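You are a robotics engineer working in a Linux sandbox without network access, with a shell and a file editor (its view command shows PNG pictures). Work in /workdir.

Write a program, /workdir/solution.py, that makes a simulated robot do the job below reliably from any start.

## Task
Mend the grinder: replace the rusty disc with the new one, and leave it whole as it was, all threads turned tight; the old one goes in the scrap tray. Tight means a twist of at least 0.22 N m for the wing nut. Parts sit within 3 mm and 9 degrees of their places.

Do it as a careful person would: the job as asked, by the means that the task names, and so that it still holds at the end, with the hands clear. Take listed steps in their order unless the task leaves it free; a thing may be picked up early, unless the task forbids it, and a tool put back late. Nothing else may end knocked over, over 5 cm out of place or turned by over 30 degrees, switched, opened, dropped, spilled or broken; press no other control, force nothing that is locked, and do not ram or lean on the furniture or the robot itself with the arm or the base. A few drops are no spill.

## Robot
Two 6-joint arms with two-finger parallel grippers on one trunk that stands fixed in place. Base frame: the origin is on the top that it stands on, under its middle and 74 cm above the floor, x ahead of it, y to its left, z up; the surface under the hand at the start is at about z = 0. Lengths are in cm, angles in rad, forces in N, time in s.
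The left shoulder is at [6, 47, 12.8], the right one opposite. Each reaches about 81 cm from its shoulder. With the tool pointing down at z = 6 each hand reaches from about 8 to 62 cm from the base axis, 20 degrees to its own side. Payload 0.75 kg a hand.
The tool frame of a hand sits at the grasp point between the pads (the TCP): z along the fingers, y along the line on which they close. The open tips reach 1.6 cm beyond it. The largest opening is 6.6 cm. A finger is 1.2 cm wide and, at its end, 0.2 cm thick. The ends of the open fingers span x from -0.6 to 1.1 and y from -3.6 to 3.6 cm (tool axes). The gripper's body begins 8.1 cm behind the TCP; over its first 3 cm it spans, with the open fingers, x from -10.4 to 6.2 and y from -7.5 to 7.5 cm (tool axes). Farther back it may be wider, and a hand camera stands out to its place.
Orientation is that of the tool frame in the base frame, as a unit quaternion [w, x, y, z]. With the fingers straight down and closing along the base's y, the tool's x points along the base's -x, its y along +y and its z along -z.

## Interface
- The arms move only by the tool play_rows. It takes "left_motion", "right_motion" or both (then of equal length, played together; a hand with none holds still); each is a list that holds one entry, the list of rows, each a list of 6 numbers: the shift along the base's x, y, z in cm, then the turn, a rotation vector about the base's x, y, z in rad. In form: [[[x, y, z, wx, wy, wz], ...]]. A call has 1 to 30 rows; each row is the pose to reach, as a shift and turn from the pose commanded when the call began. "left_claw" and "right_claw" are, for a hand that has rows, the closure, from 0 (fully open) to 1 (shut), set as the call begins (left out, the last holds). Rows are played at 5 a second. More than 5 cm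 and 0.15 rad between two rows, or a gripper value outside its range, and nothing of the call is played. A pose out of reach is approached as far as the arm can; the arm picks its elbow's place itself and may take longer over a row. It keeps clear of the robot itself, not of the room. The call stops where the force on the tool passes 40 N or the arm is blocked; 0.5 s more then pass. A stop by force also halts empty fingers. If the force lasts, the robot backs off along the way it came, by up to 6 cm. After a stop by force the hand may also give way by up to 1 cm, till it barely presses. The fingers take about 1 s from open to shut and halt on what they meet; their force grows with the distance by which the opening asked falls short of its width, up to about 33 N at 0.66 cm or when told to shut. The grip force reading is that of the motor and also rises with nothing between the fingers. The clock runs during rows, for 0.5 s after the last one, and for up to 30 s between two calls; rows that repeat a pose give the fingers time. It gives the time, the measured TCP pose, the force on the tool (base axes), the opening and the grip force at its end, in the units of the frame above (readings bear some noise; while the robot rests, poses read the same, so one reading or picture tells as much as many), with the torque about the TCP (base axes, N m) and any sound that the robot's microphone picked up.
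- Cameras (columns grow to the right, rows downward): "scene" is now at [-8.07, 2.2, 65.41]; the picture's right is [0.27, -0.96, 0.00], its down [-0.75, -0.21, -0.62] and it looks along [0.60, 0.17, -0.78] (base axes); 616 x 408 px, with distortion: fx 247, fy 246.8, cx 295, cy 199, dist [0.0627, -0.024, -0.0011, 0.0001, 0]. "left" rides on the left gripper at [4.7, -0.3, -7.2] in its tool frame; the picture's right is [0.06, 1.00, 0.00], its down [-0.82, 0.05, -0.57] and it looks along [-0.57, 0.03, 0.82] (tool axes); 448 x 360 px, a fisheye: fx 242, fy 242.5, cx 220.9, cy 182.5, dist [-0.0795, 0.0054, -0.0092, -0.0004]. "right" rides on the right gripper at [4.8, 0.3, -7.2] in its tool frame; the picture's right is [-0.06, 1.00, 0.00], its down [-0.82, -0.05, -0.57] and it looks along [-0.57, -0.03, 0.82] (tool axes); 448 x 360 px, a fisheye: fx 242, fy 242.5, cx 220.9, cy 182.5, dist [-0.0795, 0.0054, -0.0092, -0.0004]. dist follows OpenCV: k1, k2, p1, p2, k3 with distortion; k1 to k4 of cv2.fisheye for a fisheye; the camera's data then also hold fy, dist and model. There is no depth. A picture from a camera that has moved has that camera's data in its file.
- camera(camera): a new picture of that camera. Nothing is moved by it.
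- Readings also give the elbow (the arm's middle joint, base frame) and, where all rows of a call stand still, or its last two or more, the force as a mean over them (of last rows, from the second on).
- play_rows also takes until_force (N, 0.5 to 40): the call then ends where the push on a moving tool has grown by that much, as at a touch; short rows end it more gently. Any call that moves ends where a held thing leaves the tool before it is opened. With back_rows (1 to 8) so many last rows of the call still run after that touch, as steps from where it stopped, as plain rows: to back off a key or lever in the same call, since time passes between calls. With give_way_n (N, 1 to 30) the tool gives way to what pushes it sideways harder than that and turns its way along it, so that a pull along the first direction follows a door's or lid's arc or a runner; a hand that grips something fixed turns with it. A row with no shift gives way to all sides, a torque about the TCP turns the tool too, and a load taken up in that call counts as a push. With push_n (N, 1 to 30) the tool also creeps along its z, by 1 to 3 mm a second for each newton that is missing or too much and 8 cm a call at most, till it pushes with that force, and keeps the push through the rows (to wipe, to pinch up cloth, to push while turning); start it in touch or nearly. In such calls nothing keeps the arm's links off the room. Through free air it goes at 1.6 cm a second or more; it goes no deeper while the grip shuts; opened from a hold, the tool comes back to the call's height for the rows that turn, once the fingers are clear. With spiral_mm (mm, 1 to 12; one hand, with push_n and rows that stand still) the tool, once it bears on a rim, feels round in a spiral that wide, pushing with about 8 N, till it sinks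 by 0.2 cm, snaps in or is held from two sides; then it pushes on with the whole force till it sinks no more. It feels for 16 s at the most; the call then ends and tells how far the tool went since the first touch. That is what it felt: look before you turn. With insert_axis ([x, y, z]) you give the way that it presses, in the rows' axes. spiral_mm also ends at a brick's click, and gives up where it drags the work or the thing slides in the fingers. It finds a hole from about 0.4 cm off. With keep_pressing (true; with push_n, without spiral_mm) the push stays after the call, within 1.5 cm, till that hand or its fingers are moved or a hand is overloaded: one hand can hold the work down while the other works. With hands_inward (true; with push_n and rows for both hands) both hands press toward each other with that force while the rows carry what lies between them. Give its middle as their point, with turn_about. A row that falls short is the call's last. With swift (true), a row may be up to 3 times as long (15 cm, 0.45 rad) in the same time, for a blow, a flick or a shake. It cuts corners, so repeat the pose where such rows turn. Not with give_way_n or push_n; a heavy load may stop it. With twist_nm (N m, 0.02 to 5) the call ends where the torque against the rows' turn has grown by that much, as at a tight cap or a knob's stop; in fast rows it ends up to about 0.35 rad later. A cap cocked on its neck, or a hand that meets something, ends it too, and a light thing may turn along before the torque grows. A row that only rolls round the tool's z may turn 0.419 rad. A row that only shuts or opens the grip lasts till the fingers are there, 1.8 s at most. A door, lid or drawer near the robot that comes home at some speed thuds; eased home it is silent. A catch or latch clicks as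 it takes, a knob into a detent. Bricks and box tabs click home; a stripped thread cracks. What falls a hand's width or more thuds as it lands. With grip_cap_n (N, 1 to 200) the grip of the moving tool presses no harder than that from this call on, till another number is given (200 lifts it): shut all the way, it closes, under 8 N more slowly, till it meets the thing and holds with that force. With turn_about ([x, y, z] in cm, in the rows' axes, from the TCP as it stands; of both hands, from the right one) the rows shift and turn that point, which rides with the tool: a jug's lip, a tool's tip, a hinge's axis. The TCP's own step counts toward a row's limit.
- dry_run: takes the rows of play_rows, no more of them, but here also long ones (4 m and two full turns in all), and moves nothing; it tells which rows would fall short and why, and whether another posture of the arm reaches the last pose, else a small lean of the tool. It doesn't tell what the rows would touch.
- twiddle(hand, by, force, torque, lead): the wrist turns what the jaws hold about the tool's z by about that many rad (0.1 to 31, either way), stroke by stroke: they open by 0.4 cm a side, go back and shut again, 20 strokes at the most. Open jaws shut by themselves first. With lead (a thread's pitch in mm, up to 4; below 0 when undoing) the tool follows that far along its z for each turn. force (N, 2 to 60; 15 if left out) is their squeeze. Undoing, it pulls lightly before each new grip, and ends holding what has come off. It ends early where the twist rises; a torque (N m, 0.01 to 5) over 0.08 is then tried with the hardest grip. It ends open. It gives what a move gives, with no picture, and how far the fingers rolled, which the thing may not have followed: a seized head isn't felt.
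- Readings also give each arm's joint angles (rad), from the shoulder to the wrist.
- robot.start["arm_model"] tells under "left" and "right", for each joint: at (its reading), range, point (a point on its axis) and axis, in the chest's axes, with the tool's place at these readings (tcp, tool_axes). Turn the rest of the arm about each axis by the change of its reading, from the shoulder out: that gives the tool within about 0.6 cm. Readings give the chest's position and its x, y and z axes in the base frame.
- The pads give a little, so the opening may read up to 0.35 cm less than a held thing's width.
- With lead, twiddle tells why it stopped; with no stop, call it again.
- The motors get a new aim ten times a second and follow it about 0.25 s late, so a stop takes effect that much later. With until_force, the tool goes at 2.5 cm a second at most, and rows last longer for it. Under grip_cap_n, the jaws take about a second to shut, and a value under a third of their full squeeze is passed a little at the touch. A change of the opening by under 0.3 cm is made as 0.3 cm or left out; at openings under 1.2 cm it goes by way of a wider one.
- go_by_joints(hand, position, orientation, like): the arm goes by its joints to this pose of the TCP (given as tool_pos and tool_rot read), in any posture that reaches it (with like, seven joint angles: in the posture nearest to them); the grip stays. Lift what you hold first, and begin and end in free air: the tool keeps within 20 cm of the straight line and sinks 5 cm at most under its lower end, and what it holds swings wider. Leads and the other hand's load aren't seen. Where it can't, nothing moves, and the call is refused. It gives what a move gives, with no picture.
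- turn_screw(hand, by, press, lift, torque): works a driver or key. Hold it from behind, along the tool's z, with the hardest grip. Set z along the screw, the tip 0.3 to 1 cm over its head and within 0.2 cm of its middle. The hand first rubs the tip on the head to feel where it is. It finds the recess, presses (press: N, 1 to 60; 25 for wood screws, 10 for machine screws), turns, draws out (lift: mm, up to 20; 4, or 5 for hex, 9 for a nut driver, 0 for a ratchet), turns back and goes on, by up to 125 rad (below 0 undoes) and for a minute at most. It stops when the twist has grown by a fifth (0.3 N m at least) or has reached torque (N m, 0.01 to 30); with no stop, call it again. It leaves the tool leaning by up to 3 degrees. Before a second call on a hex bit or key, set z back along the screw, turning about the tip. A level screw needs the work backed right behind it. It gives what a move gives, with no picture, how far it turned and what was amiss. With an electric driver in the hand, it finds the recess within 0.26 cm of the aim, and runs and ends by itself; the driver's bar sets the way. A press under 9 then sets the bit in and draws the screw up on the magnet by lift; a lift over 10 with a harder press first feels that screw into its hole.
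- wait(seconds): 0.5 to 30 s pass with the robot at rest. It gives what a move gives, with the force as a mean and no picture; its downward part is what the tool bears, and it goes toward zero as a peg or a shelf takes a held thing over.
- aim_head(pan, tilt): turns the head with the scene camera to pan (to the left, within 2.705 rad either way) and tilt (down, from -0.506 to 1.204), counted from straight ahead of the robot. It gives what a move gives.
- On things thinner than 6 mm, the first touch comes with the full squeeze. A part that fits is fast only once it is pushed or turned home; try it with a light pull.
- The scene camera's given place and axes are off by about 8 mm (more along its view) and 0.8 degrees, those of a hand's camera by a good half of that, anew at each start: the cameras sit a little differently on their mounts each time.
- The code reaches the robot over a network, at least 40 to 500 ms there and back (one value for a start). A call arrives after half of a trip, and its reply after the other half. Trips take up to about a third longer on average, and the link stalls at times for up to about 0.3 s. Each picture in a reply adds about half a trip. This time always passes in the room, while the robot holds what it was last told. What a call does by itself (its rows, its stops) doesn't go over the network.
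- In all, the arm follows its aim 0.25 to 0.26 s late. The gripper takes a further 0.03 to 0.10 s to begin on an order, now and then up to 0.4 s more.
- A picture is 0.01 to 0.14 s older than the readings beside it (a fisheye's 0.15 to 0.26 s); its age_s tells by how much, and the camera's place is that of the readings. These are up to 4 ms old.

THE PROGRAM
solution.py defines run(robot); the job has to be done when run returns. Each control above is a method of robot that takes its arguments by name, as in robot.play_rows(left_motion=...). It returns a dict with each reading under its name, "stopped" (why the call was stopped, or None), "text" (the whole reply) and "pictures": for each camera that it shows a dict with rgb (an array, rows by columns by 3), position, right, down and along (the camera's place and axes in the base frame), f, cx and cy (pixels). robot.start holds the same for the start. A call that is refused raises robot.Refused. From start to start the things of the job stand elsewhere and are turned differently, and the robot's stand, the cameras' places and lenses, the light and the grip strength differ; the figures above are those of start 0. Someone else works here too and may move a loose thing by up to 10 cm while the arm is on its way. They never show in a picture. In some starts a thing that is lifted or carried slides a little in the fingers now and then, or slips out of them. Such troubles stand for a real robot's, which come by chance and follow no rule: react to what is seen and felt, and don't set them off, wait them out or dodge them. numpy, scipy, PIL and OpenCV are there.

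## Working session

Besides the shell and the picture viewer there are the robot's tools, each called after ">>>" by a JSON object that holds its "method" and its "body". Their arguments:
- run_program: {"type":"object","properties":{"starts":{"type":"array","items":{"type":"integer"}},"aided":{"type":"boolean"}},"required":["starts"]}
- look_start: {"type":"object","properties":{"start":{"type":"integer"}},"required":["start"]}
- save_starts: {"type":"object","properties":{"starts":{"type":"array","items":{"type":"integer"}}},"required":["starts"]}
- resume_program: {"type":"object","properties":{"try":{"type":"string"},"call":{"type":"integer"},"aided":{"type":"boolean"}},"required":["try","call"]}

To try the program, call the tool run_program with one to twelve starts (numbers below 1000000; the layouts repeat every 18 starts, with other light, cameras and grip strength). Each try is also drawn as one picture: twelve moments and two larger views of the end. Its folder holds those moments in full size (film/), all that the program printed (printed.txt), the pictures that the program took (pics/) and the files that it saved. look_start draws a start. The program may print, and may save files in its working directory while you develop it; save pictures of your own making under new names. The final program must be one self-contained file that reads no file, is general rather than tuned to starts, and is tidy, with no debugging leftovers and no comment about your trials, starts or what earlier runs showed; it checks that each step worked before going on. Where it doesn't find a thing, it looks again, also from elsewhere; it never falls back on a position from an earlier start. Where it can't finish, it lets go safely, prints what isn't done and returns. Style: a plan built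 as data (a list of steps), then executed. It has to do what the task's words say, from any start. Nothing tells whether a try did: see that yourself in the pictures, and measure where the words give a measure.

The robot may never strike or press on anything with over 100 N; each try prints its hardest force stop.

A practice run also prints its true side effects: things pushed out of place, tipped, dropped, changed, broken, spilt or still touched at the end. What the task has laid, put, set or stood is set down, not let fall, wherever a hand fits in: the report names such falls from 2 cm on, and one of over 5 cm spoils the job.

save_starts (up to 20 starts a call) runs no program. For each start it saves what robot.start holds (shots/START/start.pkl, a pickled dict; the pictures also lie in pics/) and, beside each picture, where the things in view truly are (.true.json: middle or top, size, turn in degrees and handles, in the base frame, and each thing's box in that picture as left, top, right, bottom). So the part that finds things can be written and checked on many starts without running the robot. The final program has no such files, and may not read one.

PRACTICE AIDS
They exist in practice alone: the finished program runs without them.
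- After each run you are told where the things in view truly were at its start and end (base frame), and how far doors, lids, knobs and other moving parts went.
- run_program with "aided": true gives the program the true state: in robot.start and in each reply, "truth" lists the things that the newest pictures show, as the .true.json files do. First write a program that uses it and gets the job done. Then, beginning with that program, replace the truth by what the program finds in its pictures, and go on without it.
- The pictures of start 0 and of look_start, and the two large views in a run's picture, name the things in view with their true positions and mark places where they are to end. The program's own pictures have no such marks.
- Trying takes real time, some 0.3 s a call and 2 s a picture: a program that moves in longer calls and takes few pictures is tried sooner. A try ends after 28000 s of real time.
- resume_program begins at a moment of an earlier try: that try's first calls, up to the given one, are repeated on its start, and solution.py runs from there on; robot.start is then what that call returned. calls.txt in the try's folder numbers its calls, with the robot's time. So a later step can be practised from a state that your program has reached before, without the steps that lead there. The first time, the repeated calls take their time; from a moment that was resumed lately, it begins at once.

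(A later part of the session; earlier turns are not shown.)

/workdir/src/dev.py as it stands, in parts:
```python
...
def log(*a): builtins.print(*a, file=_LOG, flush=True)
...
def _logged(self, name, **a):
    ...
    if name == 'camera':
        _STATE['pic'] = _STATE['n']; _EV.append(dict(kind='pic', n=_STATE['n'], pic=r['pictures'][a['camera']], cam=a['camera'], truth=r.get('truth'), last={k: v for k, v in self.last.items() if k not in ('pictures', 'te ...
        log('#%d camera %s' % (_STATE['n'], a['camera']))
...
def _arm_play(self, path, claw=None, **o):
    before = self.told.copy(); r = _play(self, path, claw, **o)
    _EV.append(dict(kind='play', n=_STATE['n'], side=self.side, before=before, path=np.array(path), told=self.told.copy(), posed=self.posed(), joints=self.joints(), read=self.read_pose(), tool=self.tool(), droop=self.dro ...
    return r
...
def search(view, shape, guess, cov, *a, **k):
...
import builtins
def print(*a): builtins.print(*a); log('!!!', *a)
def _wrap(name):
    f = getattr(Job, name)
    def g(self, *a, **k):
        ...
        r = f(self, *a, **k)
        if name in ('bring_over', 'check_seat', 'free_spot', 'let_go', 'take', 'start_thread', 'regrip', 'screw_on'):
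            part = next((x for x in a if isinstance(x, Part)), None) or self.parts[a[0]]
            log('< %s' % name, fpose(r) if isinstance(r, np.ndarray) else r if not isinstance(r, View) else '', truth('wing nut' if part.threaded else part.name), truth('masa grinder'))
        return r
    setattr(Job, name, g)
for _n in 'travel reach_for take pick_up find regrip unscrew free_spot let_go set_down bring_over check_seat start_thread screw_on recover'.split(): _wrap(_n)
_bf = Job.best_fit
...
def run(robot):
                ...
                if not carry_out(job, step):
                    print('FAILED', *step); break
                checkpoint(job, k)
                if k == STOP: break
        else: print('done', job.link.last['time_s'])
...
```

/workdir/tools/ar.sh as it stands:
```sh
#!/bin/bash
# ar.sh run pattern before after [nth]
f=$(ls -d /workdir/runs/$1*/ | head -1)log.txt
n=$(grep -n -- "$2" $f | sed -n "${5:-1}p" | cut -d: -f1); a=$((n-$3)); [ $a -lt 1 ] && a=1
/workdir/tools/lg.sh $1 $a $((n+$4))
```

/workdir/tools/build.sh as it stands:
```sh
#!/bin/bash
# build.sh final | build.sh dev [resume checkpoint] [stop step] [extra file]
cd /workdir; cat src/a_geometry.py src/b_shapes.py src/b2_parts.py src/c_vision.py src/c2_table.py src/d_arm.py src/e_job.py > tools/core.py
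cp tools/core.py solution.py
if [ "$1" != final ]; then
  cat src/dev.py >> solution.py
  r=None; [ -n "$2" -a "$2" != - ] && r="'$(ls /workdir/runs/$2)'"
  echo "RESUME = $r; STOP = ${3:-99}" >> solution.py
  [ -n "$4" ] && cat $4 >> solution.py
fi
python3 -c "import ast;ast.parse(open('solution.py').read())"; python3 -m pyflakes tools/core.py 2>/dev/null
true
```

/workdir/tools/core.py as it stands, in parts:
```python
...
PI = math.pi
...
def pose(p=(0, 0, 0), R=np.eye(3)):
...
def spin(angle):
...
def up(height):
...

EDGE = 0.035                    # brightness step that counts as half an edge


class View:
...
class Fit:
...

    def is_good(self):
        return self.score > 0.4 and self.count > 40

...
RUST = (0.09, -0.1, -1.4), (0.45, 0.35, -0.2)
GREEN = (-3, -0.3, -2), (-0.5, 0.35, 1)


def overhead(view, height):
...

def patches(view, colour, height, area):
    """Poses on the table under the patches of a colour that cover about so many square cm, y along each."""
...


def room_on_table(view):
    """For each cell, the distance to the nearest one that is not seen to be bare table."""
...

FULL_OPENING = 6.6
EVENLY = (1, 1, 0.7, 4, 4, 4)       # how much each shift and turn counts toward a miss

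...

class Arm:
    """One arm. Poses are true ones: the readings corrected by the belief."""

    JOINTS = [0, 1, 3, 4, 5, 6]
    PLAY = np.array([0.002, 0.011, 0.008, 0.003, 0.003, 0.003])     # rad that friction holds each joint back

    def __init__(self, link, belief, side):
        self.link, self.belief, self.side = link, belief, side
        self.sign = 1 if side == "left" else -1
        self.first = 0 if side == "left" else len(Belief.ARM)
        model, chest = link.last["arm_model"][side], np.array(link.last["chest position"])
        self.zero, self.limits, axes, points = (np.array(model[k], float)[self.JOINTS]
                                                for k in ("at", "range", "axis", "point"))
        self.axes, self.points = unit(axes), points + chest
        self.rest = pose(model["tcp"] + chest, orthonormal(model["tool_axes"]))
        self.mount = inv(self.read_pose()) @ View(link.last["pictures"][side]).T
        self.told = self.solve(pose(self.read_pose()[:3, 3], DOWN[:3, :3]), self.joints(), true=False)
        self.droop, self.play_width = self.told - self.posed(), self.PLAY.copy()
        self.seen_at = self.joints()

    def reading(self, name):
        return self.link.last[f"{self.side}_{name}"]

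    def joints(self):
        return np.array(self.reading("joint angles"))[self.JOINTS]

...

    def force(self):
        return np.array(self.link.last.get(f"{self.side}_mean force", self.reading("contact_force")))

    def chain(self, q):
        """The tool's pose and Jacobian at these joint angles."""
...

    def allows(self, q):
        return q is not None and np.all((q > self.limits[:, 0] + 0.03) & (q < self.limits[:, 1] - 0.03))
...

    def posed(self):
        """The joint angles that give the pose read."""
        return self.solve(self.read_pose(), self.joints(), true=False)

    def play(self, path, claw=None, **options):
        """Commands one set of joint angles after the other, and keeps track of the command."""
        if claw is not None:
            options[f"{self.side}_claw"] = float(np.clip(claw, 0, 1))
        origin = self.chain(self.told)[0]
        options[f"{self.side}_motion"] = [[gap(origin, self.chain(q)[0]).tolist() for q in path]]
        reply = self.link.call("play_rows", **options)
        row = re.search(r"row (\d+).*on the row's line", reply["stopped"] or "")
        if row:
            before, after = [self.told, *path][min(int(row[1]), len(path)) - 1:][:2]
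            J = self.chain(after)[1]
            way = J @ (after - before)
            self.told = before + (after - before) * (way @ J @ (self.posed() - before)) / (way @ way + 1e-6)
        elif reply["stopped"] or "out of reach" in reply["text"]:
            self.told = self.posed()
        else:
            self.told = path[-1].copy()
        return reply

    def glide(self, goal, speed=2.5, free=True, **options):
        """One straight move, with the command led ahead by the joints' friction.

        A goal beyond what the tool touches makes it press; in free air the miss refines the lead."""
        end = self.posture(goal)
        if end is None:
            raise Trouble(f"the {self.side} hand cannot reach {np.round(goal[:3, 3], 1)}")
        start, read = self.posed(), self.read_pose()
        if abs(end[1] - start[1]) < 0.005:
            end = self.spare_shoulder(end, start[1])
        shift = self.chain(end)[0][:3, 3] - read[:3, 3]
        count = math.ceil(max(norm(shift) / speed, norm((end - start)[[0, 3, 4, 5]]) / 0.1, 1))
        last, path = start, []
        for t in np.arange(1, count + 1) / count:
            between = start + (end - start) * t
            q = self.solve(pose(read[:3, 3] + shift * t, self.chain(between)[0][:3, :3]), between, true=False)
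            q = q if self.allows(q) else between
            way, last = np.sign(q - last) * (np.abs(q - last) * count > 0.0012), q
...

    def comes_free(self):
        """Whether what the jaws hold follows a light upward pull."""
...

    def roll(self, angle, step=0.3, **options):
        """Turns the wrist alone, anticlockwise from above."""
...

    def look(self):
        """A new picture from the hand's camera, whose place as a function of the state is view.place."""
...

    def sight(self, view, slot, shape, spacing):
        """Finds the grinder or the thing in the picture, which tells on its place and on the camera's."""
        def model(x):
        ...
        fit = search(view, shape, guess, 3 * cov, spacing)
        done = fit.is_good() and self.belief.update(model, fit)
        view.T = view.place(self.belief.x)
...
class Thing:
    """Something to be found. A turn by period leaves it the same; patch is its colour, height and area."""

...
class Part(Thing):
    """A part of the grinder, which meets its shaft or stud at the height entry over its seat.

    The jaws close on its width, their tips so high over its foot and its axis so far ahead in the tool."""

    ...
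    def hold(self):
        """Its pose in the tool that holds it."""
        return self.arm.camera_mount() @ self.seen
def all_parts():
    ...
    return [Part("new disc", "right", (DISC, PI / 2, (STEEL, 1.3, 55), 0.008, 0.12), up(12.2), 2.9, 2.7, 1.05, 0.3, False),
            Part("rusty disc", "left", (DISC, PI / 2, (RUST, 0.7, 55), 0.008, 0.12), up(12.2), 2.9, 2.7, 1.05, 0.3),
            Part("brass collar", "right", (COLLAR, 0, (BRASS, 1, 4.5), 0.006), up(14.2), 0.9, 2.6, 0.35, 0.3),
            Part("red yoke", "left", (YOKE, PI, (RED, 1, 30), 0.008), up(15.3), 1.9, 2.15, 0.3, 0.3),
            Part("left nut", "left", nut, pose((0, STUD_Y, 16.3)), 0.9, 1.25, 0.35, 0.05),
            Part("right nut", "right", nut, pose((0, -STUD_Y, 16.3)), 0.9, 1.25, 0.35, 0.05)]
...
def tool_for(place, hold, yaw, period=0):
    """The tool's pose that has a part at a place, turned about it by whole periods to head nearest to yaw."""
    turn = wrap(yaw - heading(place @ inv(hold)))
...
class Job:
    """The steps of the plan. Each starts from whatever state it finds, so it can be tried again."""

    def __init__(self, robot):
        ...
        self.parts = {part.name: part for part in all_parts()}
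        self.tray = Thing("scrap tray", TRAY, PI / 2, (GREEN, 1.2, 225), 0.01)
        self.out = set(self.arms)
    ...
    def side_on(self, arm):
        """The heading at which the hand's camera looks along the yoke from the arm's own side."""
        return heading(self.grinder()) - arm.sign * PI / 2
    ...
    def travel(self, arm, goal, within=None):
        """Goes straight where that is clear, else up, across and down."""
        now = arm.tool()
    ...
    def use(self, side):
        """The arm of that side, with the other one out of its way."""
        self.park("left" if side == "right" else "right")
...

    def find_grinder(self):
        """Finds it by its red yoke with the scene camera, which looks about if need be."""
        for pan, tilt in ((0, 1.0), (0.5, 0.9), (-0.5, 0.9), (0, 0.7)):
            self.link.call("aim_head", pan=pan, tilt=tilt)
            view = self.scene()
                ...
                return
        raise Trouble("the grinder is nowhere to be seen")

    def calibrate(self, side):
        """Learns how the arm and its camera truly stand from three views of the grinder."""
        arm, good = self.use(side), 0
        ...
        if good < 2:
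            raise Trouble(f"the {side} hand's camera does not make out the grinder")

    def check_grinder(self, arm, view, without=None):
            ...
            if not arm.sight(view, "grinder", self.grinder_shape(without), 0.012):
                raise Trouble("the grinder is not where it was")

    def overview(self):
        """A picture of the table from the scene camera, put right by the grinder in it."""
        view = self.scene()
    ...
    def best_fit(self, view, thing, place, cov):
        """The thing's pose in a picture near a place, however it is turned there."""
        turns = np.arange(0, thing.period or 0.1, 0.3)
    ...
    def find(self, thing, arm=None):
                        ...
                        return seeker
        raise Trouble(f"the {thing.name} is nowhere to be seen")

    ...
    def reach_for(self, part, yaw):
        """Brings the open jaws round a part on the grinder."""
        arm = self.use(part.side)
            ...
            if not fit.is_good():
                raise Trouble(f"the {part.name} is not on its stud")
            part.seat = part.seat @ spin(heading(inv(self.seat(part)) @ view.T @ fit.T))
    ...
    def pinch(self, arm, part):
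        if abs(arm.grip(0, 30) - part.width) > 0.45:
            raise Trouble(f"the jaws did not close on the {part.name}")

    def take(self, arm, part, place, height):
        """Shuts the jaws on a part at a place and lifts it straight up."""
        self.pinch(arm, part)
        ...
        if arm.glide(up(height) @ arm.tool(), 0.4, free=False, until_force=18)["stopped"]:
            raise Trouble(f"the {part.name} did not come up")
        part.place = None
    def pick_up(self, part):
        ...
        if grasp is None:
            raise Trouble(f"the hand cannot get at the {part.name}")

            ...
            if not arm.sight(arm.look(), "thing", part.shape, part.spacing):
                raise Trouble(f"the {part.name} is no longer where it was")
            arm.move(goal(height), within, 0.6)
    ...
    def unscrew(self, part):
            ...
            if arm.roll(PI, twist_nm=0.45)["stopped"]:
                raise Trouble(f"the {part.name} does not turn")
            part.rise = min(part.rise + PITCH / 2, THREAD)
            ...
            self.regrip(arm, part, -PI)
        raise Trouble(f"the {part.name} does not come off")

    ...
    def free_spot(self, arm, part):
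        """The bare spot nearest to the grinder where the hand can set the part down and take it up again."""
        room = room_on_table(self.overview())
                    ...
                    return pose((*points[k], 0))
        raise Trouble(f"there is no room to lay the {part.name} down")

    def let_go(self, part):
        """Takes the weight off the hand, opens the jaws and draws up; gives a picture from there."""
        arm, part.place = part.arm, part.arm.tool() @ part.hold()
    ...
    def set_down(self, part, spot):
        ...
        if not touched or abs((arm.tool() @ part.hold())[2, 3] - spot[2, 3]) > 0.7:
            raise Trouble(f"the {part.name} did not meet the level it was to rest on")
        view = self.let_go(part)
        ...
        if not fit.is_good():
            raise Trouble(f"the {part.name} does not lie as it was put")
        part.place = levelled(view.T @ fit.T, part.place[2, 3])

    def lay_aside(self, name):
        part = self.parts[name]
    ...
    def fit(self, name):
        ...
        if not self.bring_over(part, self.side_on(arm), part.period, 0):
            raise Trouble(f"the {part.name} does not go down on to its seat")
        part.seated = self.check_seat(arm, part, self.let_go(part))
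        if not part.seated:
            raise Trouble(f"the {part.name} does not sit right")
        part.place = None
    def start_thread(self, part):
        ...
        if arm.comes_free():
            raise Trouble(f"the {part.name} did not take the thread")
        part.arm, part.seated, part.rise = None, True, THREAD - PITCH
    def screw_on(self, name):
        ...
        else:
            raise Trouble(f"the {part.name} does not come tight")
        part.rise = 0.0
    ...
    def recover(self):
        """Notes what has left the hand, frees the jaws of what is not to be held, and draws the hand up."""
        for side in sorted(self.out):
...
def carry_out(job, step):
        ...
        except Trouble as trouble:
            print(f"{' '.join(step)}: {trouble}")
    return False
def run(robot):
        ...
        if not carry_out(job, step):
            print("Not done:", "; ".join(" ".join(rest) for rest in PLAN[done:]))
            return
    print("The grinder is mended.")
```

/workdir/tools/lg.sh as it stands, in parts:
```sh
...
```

```bash
cd /workdir && python3 - <<'E'
import pickle,glob,json,numpy as np,cv2
for s in range(18):
    t=json.load(open(glob.glob(f'shots/{s}/pics/*scene.true.json')[0])) if glob.glob(f'shots/{s}/pics/*scene.true.json') else None
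    t=t['things'] if isinstance(t,dict) else t
    for x in t:
        if 'leaflet' in x['name']: print(s,{k:v for k,v in x.items() if k not in('name','box')})
ims=[]
for r in ('026_start10','026_start12','026_start11','026_start15'):
    ev=pickle.load(open(f'runs/{r}/events.pkl','rb'))
    p=[e for e in ev if e['kind']=='pic' and e['cam']=='scene'][1]
    ims.append(np.asarray(p['pic']['rgb'])[...,::-1])
cv2.imwrite('view/a.png',np.vstack([np.hstack(ims[:2]),np.hstack(ims[2:])]))
E
```

```text
4 {'centre': [53.9, 37.3, 13.3], 'size': [42.0, 19.3, 26.5], 'yaw': -102.0, 'tilt': 0, 'foot_top_z': [0.0, 26.5]}
6 {'centre': [57.1, 39.6, 13.3], 'size': [42.0, 19.3, 26.5], 'yaw': -92.0, 'tilt': 0, 'foot_top_z': [0.0, 26.5]}
7 {'centre': [52.7, 39.4, 13.3], 'size': [42.0, 19.3, 26.5], 'yaw': -91.0, 'tilt': 0, 'foot_top_z': [0.0, 26.5]}
8 {'centre': [53.0, 37.7, 13.3], 'size': [42.0, 19.3, 26.5], 'yaw': -97.0, 'tilt': 0, 'foot_top_z': [0.0, 26.5]}
9 {'centre': [53.8, 39.6, 13.3], 'size': [42.0, 19.3, 26.5], 'yaw': -93.0, 'tilt': 0, 'foot_top_z': [0.0, 26.5]}
10 {'centre': [52.5, 39.6, 13.3], 'size': [42.0, 19.3, 26.5], 'yaw': -80.0, 'tilt': 0, 'foot_top_z': [0.0, 26.5]}
11 {'centre': [52.9, 38.5, 13.3], 'size': [42.0, 19.3, 26.5], 'yaw': -106.0, 'tilt': 0, 'foot_top_z': [0.0, 26.5]}
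13 {'centre': [53.0, 37.6, 13.3], 'size': [42.0, 19.3, 26.5], 'yaw': -105.0, 'tilt': 0, 'foot_top_z': [0.0, 26.5]}
14 {'centre': [55.8, 38.8, 13.3], 'size': [42.0, 19.3, 26.5], 'yaw': -94.0, 'tilt': 0, 'foot_top_z': [0.0, 26.5]}
15 {'centre': [53.3, 39.2, 13.3], 'size': [42.0, 19.3, 26.5], 'yaw': -75.0, 'tilt': 0, 'foot_top_z': [0.0, 26.5]}
16 {'centre': [54.6, 38.7, 13.3], 'size': [42.0, 19.3, 26.5], 'yaw': -92.0, 'tilt': 0, 'foot_top_z': [0.0, 26.5]}
17 {'centre': [55.2, 40.7, 13.3], 'size': [42.0, 19.3, 26.5], 'yaw': -92.0, 'tilt': 0, 'foot_top_z': [0.0, 26.5]}
```

View /workdir/view/a.png

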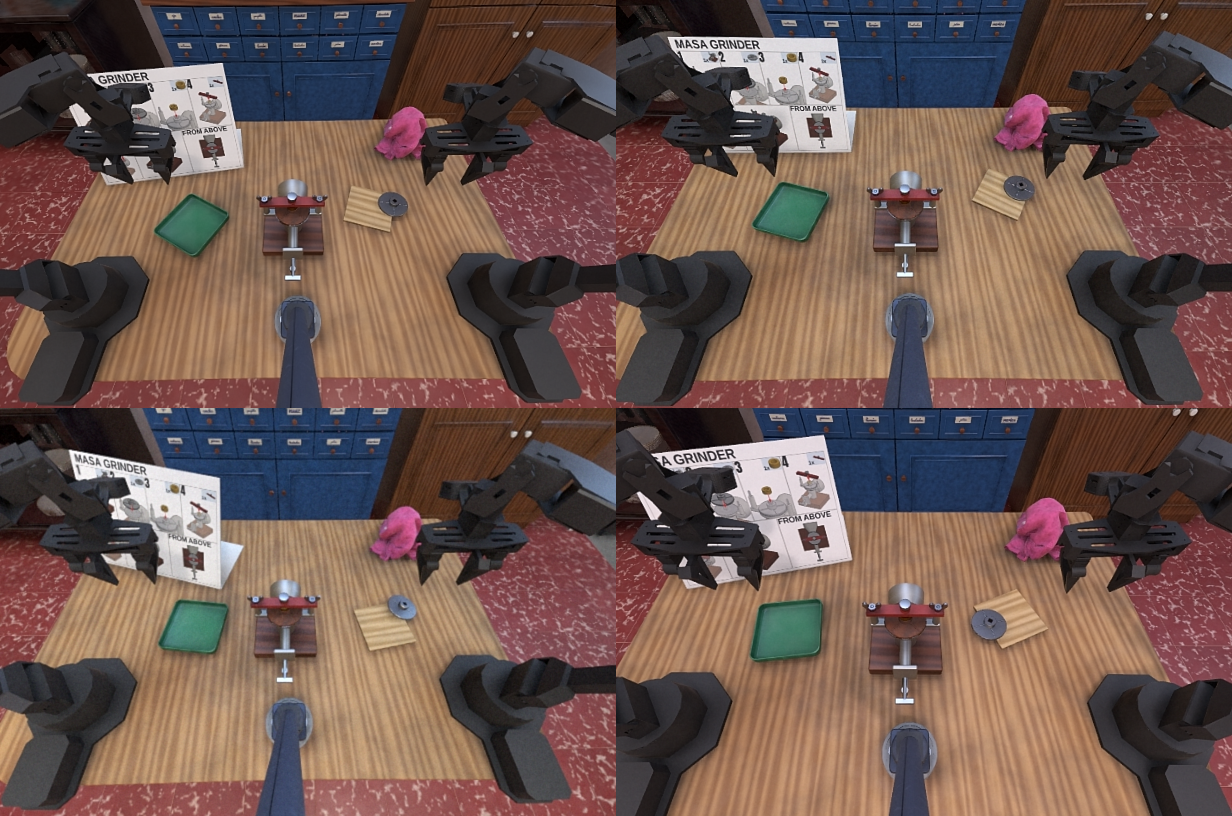

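```bash
cd /workdir && W=200 tools/ar.sh 026_start14 'the torque grew' 14 36 2; grep -l heard runs/02[46]*/log.txt; grep -oh "'heard': '[^']*'" runs/02[46]*/log.txt | sort | uniq -c
```

```text
< regrip None [([22.8, 7.4, 17.3], 64.0, 0), ([23.0, -5.0, 17.4], -115.0, 0)] [([20.0, 1.1, 8.6], -89.0, 0)]
#478 t931 r n1 {cap30, claw: 1.0} -> [23.02 -5.07 18.31] lean 0.3 hd 86 F [-0.59 -1.53 -0.77] Tz -0.04 op 1.19 gf 32.9 
#479 t934 r n11 {'twist_nm': 0.15} -> [23.00 -4.87 18.29] lean 1.0 hd -93 F [1.50 2.50 -0.80] Tz 0.02 op 1.19 gf 32.9 
> regrip right nut 
#480 t936 r n1 {cap200, claw: 0.24} -> [22.98 -4.97 18.28] lean 0.8 hd -94 F [0.56 1.53 -1.30] Tz 0.0 op 5.0 gf 0.2 
#481 t938 r n8 -> [22.94 -5.08 18.43] lean 0.5 hd 86 F [-1.20 -3.30 -1.50] Tz 0.02 op 5.0 gf 0.1 
< regrip None [([22.8, 7.4, 17.3], 64.0, 0), ([23.0, -5.0, 17.4], 66.0, 0)] [([20.1, 1.1, 8.6], -89.0, 0)]
#482 t939 r n1 {cap30, claw: 1.0} -> [23.02 -5.07 18.50] lean 0.5 hd 86 F [0.34 -0.13 0.02] Tz -0.02 op 1.19 gf 33.2 
#483 t942 r n11 {'twist_nm': 0.15} -> [22.98 -4.88 18.44] lean 1.0 hd -94 F [2.40 3.30 0.20] Tz 0.05 op 1.19 gf 33.0 
> regrip right nut 
#484 t943 r n1 {cap200, claw: 0.24} -> [22.97 -4.95 18.44] lean 1.0 hd -94 F [0.13 0.14 -0.90] Tz 0.01 op 5.0 gf 0.1 
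#485 t945 r n8 -> [22.90 -5.04 18.50] lean 0.5 hd 86 F [-1.40 -3.20 -1.70] Tz 0.01 op 5.0 gf 0.1 
< regrip None [([22.8, 7.4, 17.3], 64.0, 0), ([23.0, -5.0, 17.3], -113.0, 0)] [([20.1, 1.1, 8.6], -89.0, 0)]
#486 t947 r n1 {cap30, claw: 1.0} -> [23.02 -5.07 18.63] lean 0.5 hd 86 F [-1.56 -3.87 -0.81] Tz 0.01 op 1.19 gf 33.5 
#487 t948 r n11 {'twist_nm': 0.15} -> [22.94 -5.05 18.61] lean 0.4 hd 39 F [1.10 1.80 0.90] Tz -0.13 op 1.19 gf 32.9 stopped in row 4 (right hand): the torque grew by the amount asked
#488 t949 r n1 -> [22.92 -5.06 18.61] lean 0.4 hd 36 F [-0.10 -0.60 0.10] Tz 0.2 op 1.19 gf 33.0 
#489 t950 r n1 -> [22.90 -5.05 18.61] lean 0.4 hd 30 F [0.70 1.20 6.40] Tz 0.26 op 1.19 gf 33.0 
#490 t951 r n1 -> [22.85 -5.06 18.60] lean 0.4 hd 25 F [-0.10 -1.00 4.90] Tz 0.2 op 1.23 gf 33.4 
#491 t952 r n1 -> [22.77 -5.04 18.60] lean 0.4 hd 18 F [-0.40 0.20 4.10] Tz 0.03 op 1.23 gf 33.2 
#492 t952 r n1 -> [22.37 -5.12 18.61] lean 0.4 hd 12 F [-1.70 -3.10 2.60] Tz 0.02 op 0.94 gf 32.7 
#493 t953 r n1 -> [22.14 -5.11 18.57] lean 0.6 hd 8 F [-4.20 -8.80 -0.20] Tz 0.28 op 0.32 gf 33.4 
#494 t954 r n1 -> [22.13 -5.07 18.56] lean 0.6 hd 3 F [-4.20 -5.30 -0.10] Tz 0.36 op 0.32 gf 33.1 
#495 t955 r n1 -> [22.13 -5.06 18.56] lean 0.5 hd 8 F [-5.00 -2.40 -0.30] Tz -0.19 op 0.28 gf 33.3 
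#496 t956 r n1 {cap200, claw: 0.24} -> [22.89 -5.17 18.59] lean 0.6 hd 8 F [-1.60 -2.23 -0.63] Tz -0.02 op 5.04 gf 0.1 
#497 t958 r n8 -> [23.11 -5.08 22.70] lean 2.1 hd 9 F [0.10 1.80 -1.40] Tz 0.01 op 5.04 gf 0.0 
#498 camera right
 best NUT score 0.77 n 247 strain 2.3 step [0.05 0.04 0.13 0.98 1.29 94.11] [22.98 -4.97 16.38] lean 1.4 hd 95
> check_seat right nut 
 fit joined score 0.53 n 1005 strain 1.9 step [0.14 0.01 0.00 -0.05 -0.29 -0.06] [23.02 1.21 -0.05] lean 0.3 hd 1
 fit NUT score 0.77 n 247 strain 0.4 step [0.02 -0.01 0.10 1.61 0.07 0.00] [22.95 -4.98 16.35] lean 1.6 hd 95
< check_seat True [([22.8, 7.4, 17.3], 64.0, 0), ([23.0, -5.0, 17.3], -174.0, 0)] [([20.1, 1.1, 8.6], -89.0, 0)]
< screw_on None [([22.8, 7.4, 17.3], 64.0, 0), ([23.0, -5.0, 17.3], -174.0, 0)] [([20.1, 1.1, 8.6], -89.0, 0)]
=== checkpoint after step 13 call 498
>>> withdraw
> travel 
#499 t964 r n15 -> [21.77 -28.00 26.50] lean 1.2 hd 0 F [-0.80 -0.80 -0.90] Tz 0.02 op 5.04 gf 0.1 
=== checkpoint after step 14 call 499
!!! done 963.5
cpu 25.401355085
belief [1.35 0.60 -0.64 -3.09 -0.39 -3.18 0.19 -0.27 0.27 -0.17 -0.60 0.26 -0.21 0.12 0.01 -0.05 -0.01 -0.05 0.12 -0.26] [-0.66 0.08 -0.25 0.82 0.86 -1.05 -0.39 -0.20 0.51 -0.14 -0.88 0.13 0.16 0.17 -
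runs/026_start11/log.txt
runs/026_start12/log.txt
      3 'heard': 'thud'
```

```bash
cd /workdir && cat > tools/m5.py <<'E'
from core import *
import pickle,glob
np.set_printoptions(precision=2,suppress=True,linewidth=200)
class R: start=pickle.load(open('/workdir/shots/0/start.pkl','rb'))
j=Job(R); a=j.arms['left']; print(a.limits)
for z in (2,5,8,12,16,20,23,26):
    ok=[r for r in np.arange(8,70,0.5) if a.posture(hand((6+r*0.6,47-r*0.8,z),0)) is not None]
    print(z,min(ok),max(ok))
for p in ((22,36,26),(20,38,26),(22,34,26)): print(p,a.posture(hand(p,0)))
ims=[]
for d in sorted(glob.glob('/workdir/runs/026*/')):
    ev=pickle.load(open(d+'events.pkl','rb'))
    p=[e for e in ev if e['kind']=='pic' and e['cam']=='scene'][1]; v=View(p['pic']); c=overhead(v,0)
    t=p['truth']; t=t['things'] if isinstance(t,dict) else t
    def at(x,y,r=1.0): return np.nanmedian(c[np.linalg.norm(GRID-[x,y],axis=2)<r],0)
    L=[x for x in t if 'leaflet' in x['name']]; D=[x for x in t if 'new disc' in x['name']][0]
    print(d[-8:],'leaf',at(57,26,4),'disc',at(D['centre'][0]+1,D['centre'][1]-0.5,4))
    m=np.all((c>(-0.6,0.15,0.0))&(c<(-0.1,0.9,3)),-1); ims.append(np.pad(m[::-1,::-1]*255,2,constant_values=100).astype(np.uint8))
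cv2.imwrite('/workdir/view/a.png',np.vstack([np.hstack(ims[k:k+4]) for k in (0,4,8)]))
print([k for k in p['last']])
E
cd tools && python3 m5.py; cd ..; grep -h "mean" runs/026_start10/calls.txt | head -3; python3 - <<'E'
import re,glob
for d in sorted(glob.glob('/workdir/runs/026*/')):
    out=[];n=0;name=None
    for l in open(d+'log.txt'):
        if l.startswith('> bring_over'): name=l.split()[-1]
        if 'camera' in l: n=0
        elif l.startswith('#'): n+=1
        if l.startswith('< bring_over'): out.append(f'{name}:{n}{l.split()[2][0]}')
    print(d[-8:],*out)
E
```

```text
[[-3.05  3.05]
 [-1.82  1.22]
 [ 0.03  3.11]
 [-3.05  3.05]
 [-1.83  2.2 ]
 [-3.05  3.05]]
2 8.0 59.5
5 8.0 59.0
8 8.0 58.5
12 8.0 57.0
16 8.0 55.5
20 8.0 54.0
23 8.0 52.5
26 8.0 50.5
(22, 36, 26) [ 0.6  -0.54  1.96  0.    1.72  0.6 ]
(20, 38, 26) [ 0.57 -0.63  2.02  0.    1.75  0.57]
(22, 34, 26) [ 0.68 -0.5   1.94  0.    1.7   0.68]
start10/ leaf [-0.22  0.27  0.4 ] disc [-0.25  0.39 -0.32]
start11/ leaf [-0.25  0.3   0.53] disc [-0.31  0.43 -0.02]
start12/ leaf [-0.21  0.25  0.55] disc [-0.22  0.36 -0.35]
start13/ leaf [-0.22  0.26  0.52] disc [-0.31  0.43 -0.1 ]
start14/ leaf [-0.21  0.25  0.55] disc [-0.28  0.4  -0.11]
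start15/ leaf [-0.12  0.27 -0.25] disc [-0.29  0.41 -0.18]
start16/ leaf [-0.21  0.26  0.53] disc [-0.25  0.34 -0.05]
start17/ leaf [-0.2   0.24  0.53] disc [-0.29  0.42 -0.14]
_start6/ leaf [-0.22  0.26  0.57] disc [-0.26  0.36 -0.06]
_start7/ leaf [-0.21  0.25  0.51] disc [-0.18  0.3  -0.31]
_start8/ leaf [-0.21  0.26  0.58] disc [-0.24  0.37 -0.31]
_start9/ leaf [-0.21  0.26  0.57] disc [-0.23  0.36 -0.38]
['stopped', 'time_s', 'left_tool_pos', 'left_tool_rot', 'left_contact_force', 'left_ft_torque', 'left_opening', 'left_finger_force', 'left_joint angles', 'left_elbow', 'right_tool_pos', 'right_tool_rot', 'right_contact_force', 'right_ft_torque', 'right_opening', 'right_finger_force', 'right_joint angles', 'right_elbow', 'chest position', 'chest axes', 'head pan, tilt']
start10/ disc:13T collar:5T yoke:5T nut:4T nut:2T
start11/ disc:6T collar:6T yoke:5T nut:3T nut:4T
start12/ disc:13T collar:6T yoke:12T nut:4T nut:5T
start13/ disc:6T collar:4T yoke:7T nut:6T nut:3T nut:4T
start14/ disc:6T collar:10T yoke:6T nut:5T nut:3T
start15/ disc:9T collar:4T yoke:4T yoke:5T nut:7T nut:7T
start16/ disc:8T collar:3T yoke:6T yoke:4T yoke:6T nut:9T nut:4T
start17/ disc:6T collar:3T yoke:7T nut:5T nut:3T
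_start6/ disc:6T collar:6T yoke:5T nut:2T nut:2T
_start7/
_start8/ disc:8T collar:4T yoke:11T nut:4T nut:2T nut:4T
_start9/ disc:13T collar:4T yoke:9T yoke:5T nut:4T nut:2T
```

View /workdir/view/a.png

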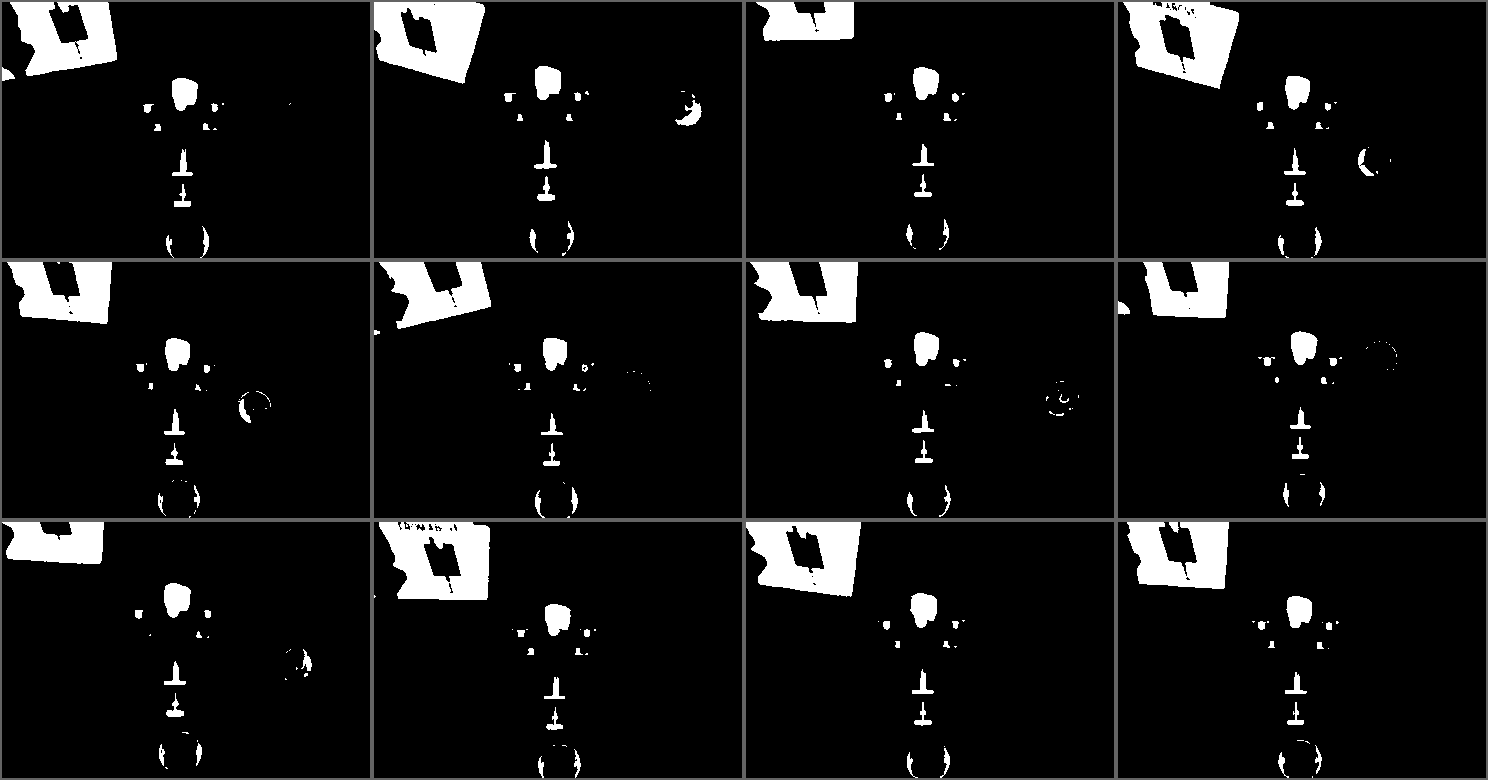

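```bash
cd /workdir && cp -r src src_v1 && python3 - <<'E'
s=open('src/d_arm.py').read()
a=s.index('class Arm:'); b=s.index('    def reading(self, name)')
s=s[:a]+'''class Arm:
    """One arm. Poses are true ones: the readings corrected by the belief.

    The joints are soft, so the command leads them by their sag and friction. Where the command stands
    (told) and how much a load adds to the sag are kept up to date by a small Kalman filter."""

    JOINTS = [0, 1, 3, 4, 5, 6]
    SAG = np.array([[5.3e-4, -2.1e-4], [0, 2.6e-4]])        # shoulder and elbow, in rad for each cm of their levers
    FRICTION = np.array([0, 2.5e-4, 1.7e-4, 0, 0, 0])

    def __init__(self, link, belief, side):
        self.link, self.belief, self.side = link, belief, side
        self.sign = 1 if side == "left" else -1
        self.first = 0 if side == "left" else len(Belief.ARM)
        model, chest = link.last["arm_model"][side], np.array(link.last["chest position"])
        self.zero, self.limits, axes, points = (np.array(model[k], float)[self.JOINTS]
                                                for k in ("at", "range", "axis", "point"))
        self.axes, self.points = unit(axes), points + chest
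        self.rest = pose(model["tcp"] + chest, orthonormal(model["tool_axes"]))
        self.mount = inv(self.read_pose()) @ View(link.last["pictures"][side]).T
        self.load, self.doubt = 0.0, spread(*[0.25] * 3, *[0.007] * 3, 0)
        self.told = self.command(self.posed())
        self.seen_at = self.joints()

'''+s[b:]
s=s.replace('''    def force(self):
        return np.array(self.link.last.get(f"{self.side}_mean force", self.reading("contact_force")))

''','')
a=s.index('    def posed(self)'); b=s.index('    def comes_free(self)')
s=s[:a]+'''    def posed(self):
        """The joint angles that give the pose read."""
        q = self.solve(self.read_pose(), self.joints(), true=False)
        return self.joints() if q is None else q

    def levers(self, q):
        return self.chain(q)[1][2] * [0, 1, 1, 0, 0, 0]

    def friction(self, q):
        return 0.0024 + self.FRICTION * np.abs(self.levers(q))

    def command(self, q, way=0):
        """The command that holds the joints at q, or draws them there from one way."""
        levers = self.levers(q)
        return q + np.r_[0, self.SAG @ levers[1:3], 0, 0, 0] + self.load * levers + way * self.friction(q)

    def learn(self, miss, noise, size):
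        """Takes in by how much the joints overshot a move of that size through free air."""
        T, J = self.chain(self.told)
        rates = np.c_[np.linalg.pinv(J, 1e-4) @ carry(pose(R=T[:3, :3])), -self.levers(self.told)]
        rates[:, :3] = rates[:, :3] @ T[:3, :3].T
        self.doubt += spread(*[0.03] * 3, *[0.001] * 3, 0) * (1 + 3 * min(size, 1))
        cov = rates @ self.doubt @ rates.T + spread(*noise)
        if miss @ np.linalg.solve(cov, miss) < 100:
            gain = self.doubt @ rates.T @ np.linalg.inv(cov)
            change = gain @ miss
            self.told, self.load = self.told + rates[:, :6] @ change[:6], self.load + change[6]
            self.doubt -= gain @ cov @ gain.T

    def play(self, path, claw=None, **options):
        """Commands one set of joint angles after the other, and keeps track of the command."""
        if claw is not None:
            options[f"{self.side}_claw"] = float(np.clip(claw, 0, 1))
        origin = self.chain(self.told)[0]
        options[f"{self.side}_motion"] = [[gap(origin, self.chain(q)[0]).tolist() for q in path]]
        reply = self.link.call("play_rows", **options)
        if not reply["stopped"] and "out of reach" not in reply["text"]:
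            self.told = path[-1].copy()
            return reply
        row = re.search(r"row (\\d+).*on the row's line", reply["stopped"] or "")
        if row:
            before, after = [self.told, *path][min(int(row[1]), len(path)) - 1:][:2]
            J = self.chain(after)[1]
            way = J @ (after - before)
            self.told = before + (after - before) * (way @ J @ (self.posed() - before)) / (way @ way + 1e-6)
        else:
            self.told = self.posed()
        self.doubt += spread(*[0.4] * 3, *[0.01] * 3, 0)
        return reply

    def glide(self, goal, speed=2.5, free=True, **options):
        """One straight move, which is learnt from if it goes through free air; else the tool may end pressing."""
        end = self.posture(goal)
        if end is None:
            raise Trouble(f"the {self.side} hand cannot reach {np.round(goal[:3, 3], 1)}")
        start, read = self.posed(), self.read_pose()
        if abs(end[1] - start[1]) < 0.005:
            end = self.spare_shoulder(end, start[1])
        shift = self.chain(end)[0][:3, 3] - read[:3, 3]
        count = math.ceil(max(norm(shift) / speed, norm((end - start)[[0, 3, 4, 5]]) / 0.1, 1))
        last, path = start, []
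        for t in np.arange(1, count + 1) / count:
            between = start + (end - start) * t
            q = self.solve(pose(read[:3, 3] + shift * t, self.chain(between)[0][:3, :3]), between, true=False)
            q = q if self.allows(q) else between
            way, last = np.sign(q - last) * (np.abs(q - last) * count > 0.0012), q
            path.append(self.command(q, way))
        path = [(self.told + path[0]) / 2] * (norm(path[0] - self.told) > 0.06) + path
        path += [path[-1]] * 2 + [self.command(end)] * 2
        for first in range(-(-len(path) % 30), len(path), 30):
            reply = self.play(path[max(first, 0):first + 30], **options)
            if reply["stopped"]:
                return reply
        if free:
            now = self.posed()
            stuck = (now - start) * way < 0.001
            self.learn(now - end, np.hypot(0.0025, stuck * self.friction(end)), np.abs(end - start).max())
        return reply

    def move(self, goal, within=None, speed=2.5, weights=EVENLY):
        """Goes to a true pose through free air; with within, it corrects until it lies so many cm near."""
        for _ in range(1 if within is None else 8):
            if within is not None and norm(gap(self.tool(), goal) * weights) < within:
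                return
            if self.glide(goal, speed)["stopped"]:
                raise Trouble(f"the {self.side} arm was stopped: {self.link.last['stopped']}")
            if norm(gap(self.tool(), goal)[:3]) > 2.5:
                raise Trouble(f"something holds the {self.side} arm back")

    def bear(self, depth):
        """Sets the command so far below (or above) the place where the arm bears on nothing."""
        q = self.posed()
        aim = self.command(q) + np.linalg.pinv(self.chain(q)[1], 1e-4) @ [0, 0, -depth, 0, 0, 0]
        return self.play([*np.linspace(self.told, aim, 4)[1:], aim, aim])

'''+s[b:]
a=s.index('    def roll(self'); b=s.index('    def look(self)')
s=s[:a]+'''    def roll(self, angle, **options):
        """Turns the wrist alone, anticlockwise from above; tells whether it was stopped."""
        end = self.told + np.r_[np.zeros(5), self.sign * angle]
        return self.play(np.linspace(self.told, end, math.ceil(abs(angle) / 0.3) + 1)[1:], **options)["stopped"]

    def grip(self, opening):
        """Opens the jaws to so many cm, or shuts them on a load that is yet to be felt; gives the opening."""
        self.play([self.told], claw=1 - opening / FULL_OPENING, grip_cap_n=200 if opening else 30)
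        self.doubt[6], self.doubt[:, 6] = 0, 0
        self.load, self.doubt[6, 6] = (0.0, 0.0) if opening else (self.load, 2.5e-4 ** 2)
        return self.reading("opening")

'''+s[b:]
s=s.replace('''    def sight(self, view, slot, shape, spacing):
        """Finds the grinder or the thing in the picture, which tells on its place and on the camera's."""''','''    def sight(self, view, slot, shape, spacing, least=GOOD):
        """Finds the grinder or the thing in the picture, which tells on its place and on the camera's."""''')
s=s.replace("done = fit.is_good() and self.belief.update(model, fit)","done = fit.is_good(least) and self.belief.update(model, fit)")
open('src/d_arm.py','w').write(s)

s=open('src/c_vision.py').read()
s=s.replace("EDGE = 0.035                    # brightness step that counts as half an edge\n","EDGE = 0.035                    # brightness step that counts as half an edge\nGOOD = 0.4                      # share of its outline by which a shape counts as found\n")
s=s.replace("""    def is_good(self):
        return self.score > 0.4 and self.count > 40""","""    def is_good(self, least=GOOD):
        return self.score > least and self.count > 40""")
open('src/c_vision.py','w').write(s)

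s=open('src/c2_table.py').read()
s=s.replace("GREEN = (-3, -0.3, -2), (-0.5, 0.35, 1)\n","GREEN = (-3, -0.3, -2), (-0.5, 0.35, 1)\nWHITE = (-0.6, 0.12, 0.1), (-0.05, 0.9, 3)\n")
a=s.index('def patches('); b=s.index('def room_on_table')
s=s[:a]+'''def blobs(view, colour, height):
    """The cells of each patch of a colour."""
    cells = overhead(view, height)
    mask = np.all((cells > colour[0]) & (cells < colour[1]), -1)
    count, labels = cv2.connectedComponents(cv2.dilate(mask.astype(np.uint8), disk(11)))
    return [GRID[mask & (labels == k)] for k in range(1, count)]


def patches(view, colour, height, area):
    """Poses on the table under the patches of a colour that cover about so many square cm, y along each."""
    found = []
    for points in blobs(view, colour, height):
        if 0.3 < len(points) * CELL ** 2 / area < 3:
            x, y = np.linalg.eigh(np.cov(points.T))[1][:, 1]
            found.append(pose((*points.mean(0), 0)) @ spin(math.atan2(-x, y)))
    return found


def leaflets(view):
    """Large white patches, as cards that stand on their near edge and lean back."""
    cards = []
    for points in blobs(view, WHITE, 0):
        if len(points) * CELL ** 2 > 75:
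            foot = np.pad(cv2.convexHull(points.astype(np.float32))[:, 0], ((0, 0), (0, 1))).astype(float)
            cards.append((foot, foot + [8, 0, 27]))
    return Shape(cards)


'''+s[b:]
open('src/c2_table.py','w').write(s)
E
cat > src/e_job.py <<'E'


# ---------------------------------------------------------------- the things of the job

CRUISE = 23                     # height of the TCP at which hand and load clear the grinder
HOVER = 8                       # height over a thing from which the hand looks at it
PITCH, THREAD = 0.1, 0.6
TIGHT = 0.33                    # N m, well over the 0.22 that are asked for, since the reading holds some friction
WRIST = 2.85                    # how far the wrist is wound either way
PECKS = (0, 0), (0, 0), (0.12, 0), (-0.12, 0), (0, 0.12), (0, -0.12)
TUMBLED = spread(1.2, 1.2, 1.0, 0.2, 0.2, 0.15)
HAND = np.array([(x, y, z) for x in np.linspace(-10.4, 6.2, 9) for y in np.linspace(-7.5, 7.5, 9)
                 for z in (-8.1, -11, -14)]
                + [(x * (0.6 + 1.8 * t), y * (2.6 + 3 * t), TIP - 7 * t)
                   for x in (1, -1) for y in (1, -1) for t in np.linspace(0, 1, 5)])


class Thing:
    """Something to be found. A turn by period leaves it the same; patch is its colour, height and area."""

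    def __init__(self, name, shape, period, patch, spacing, tilt=0.02, least=GOOD):
        self.name, self.shape, self.period, self.patch = name, shape, period, patch
        self.spacing, self.least = spacing, least
        self.lie = spread(0.6, 0.6, 0.4, tilt, tilt, 0.15)
        self.place = None


class Part(Thing):
    """A part of the grinder, which meets its shaft or stud at the height entry over its seat.

    The jaws close on its width, their tips so high over its foot and its axis so far ahead in the tool."""

    def __init__(self, name, side, looks, seat, entry, width, tips, ahead, seated=True):
        super().__init__(name, *looks)
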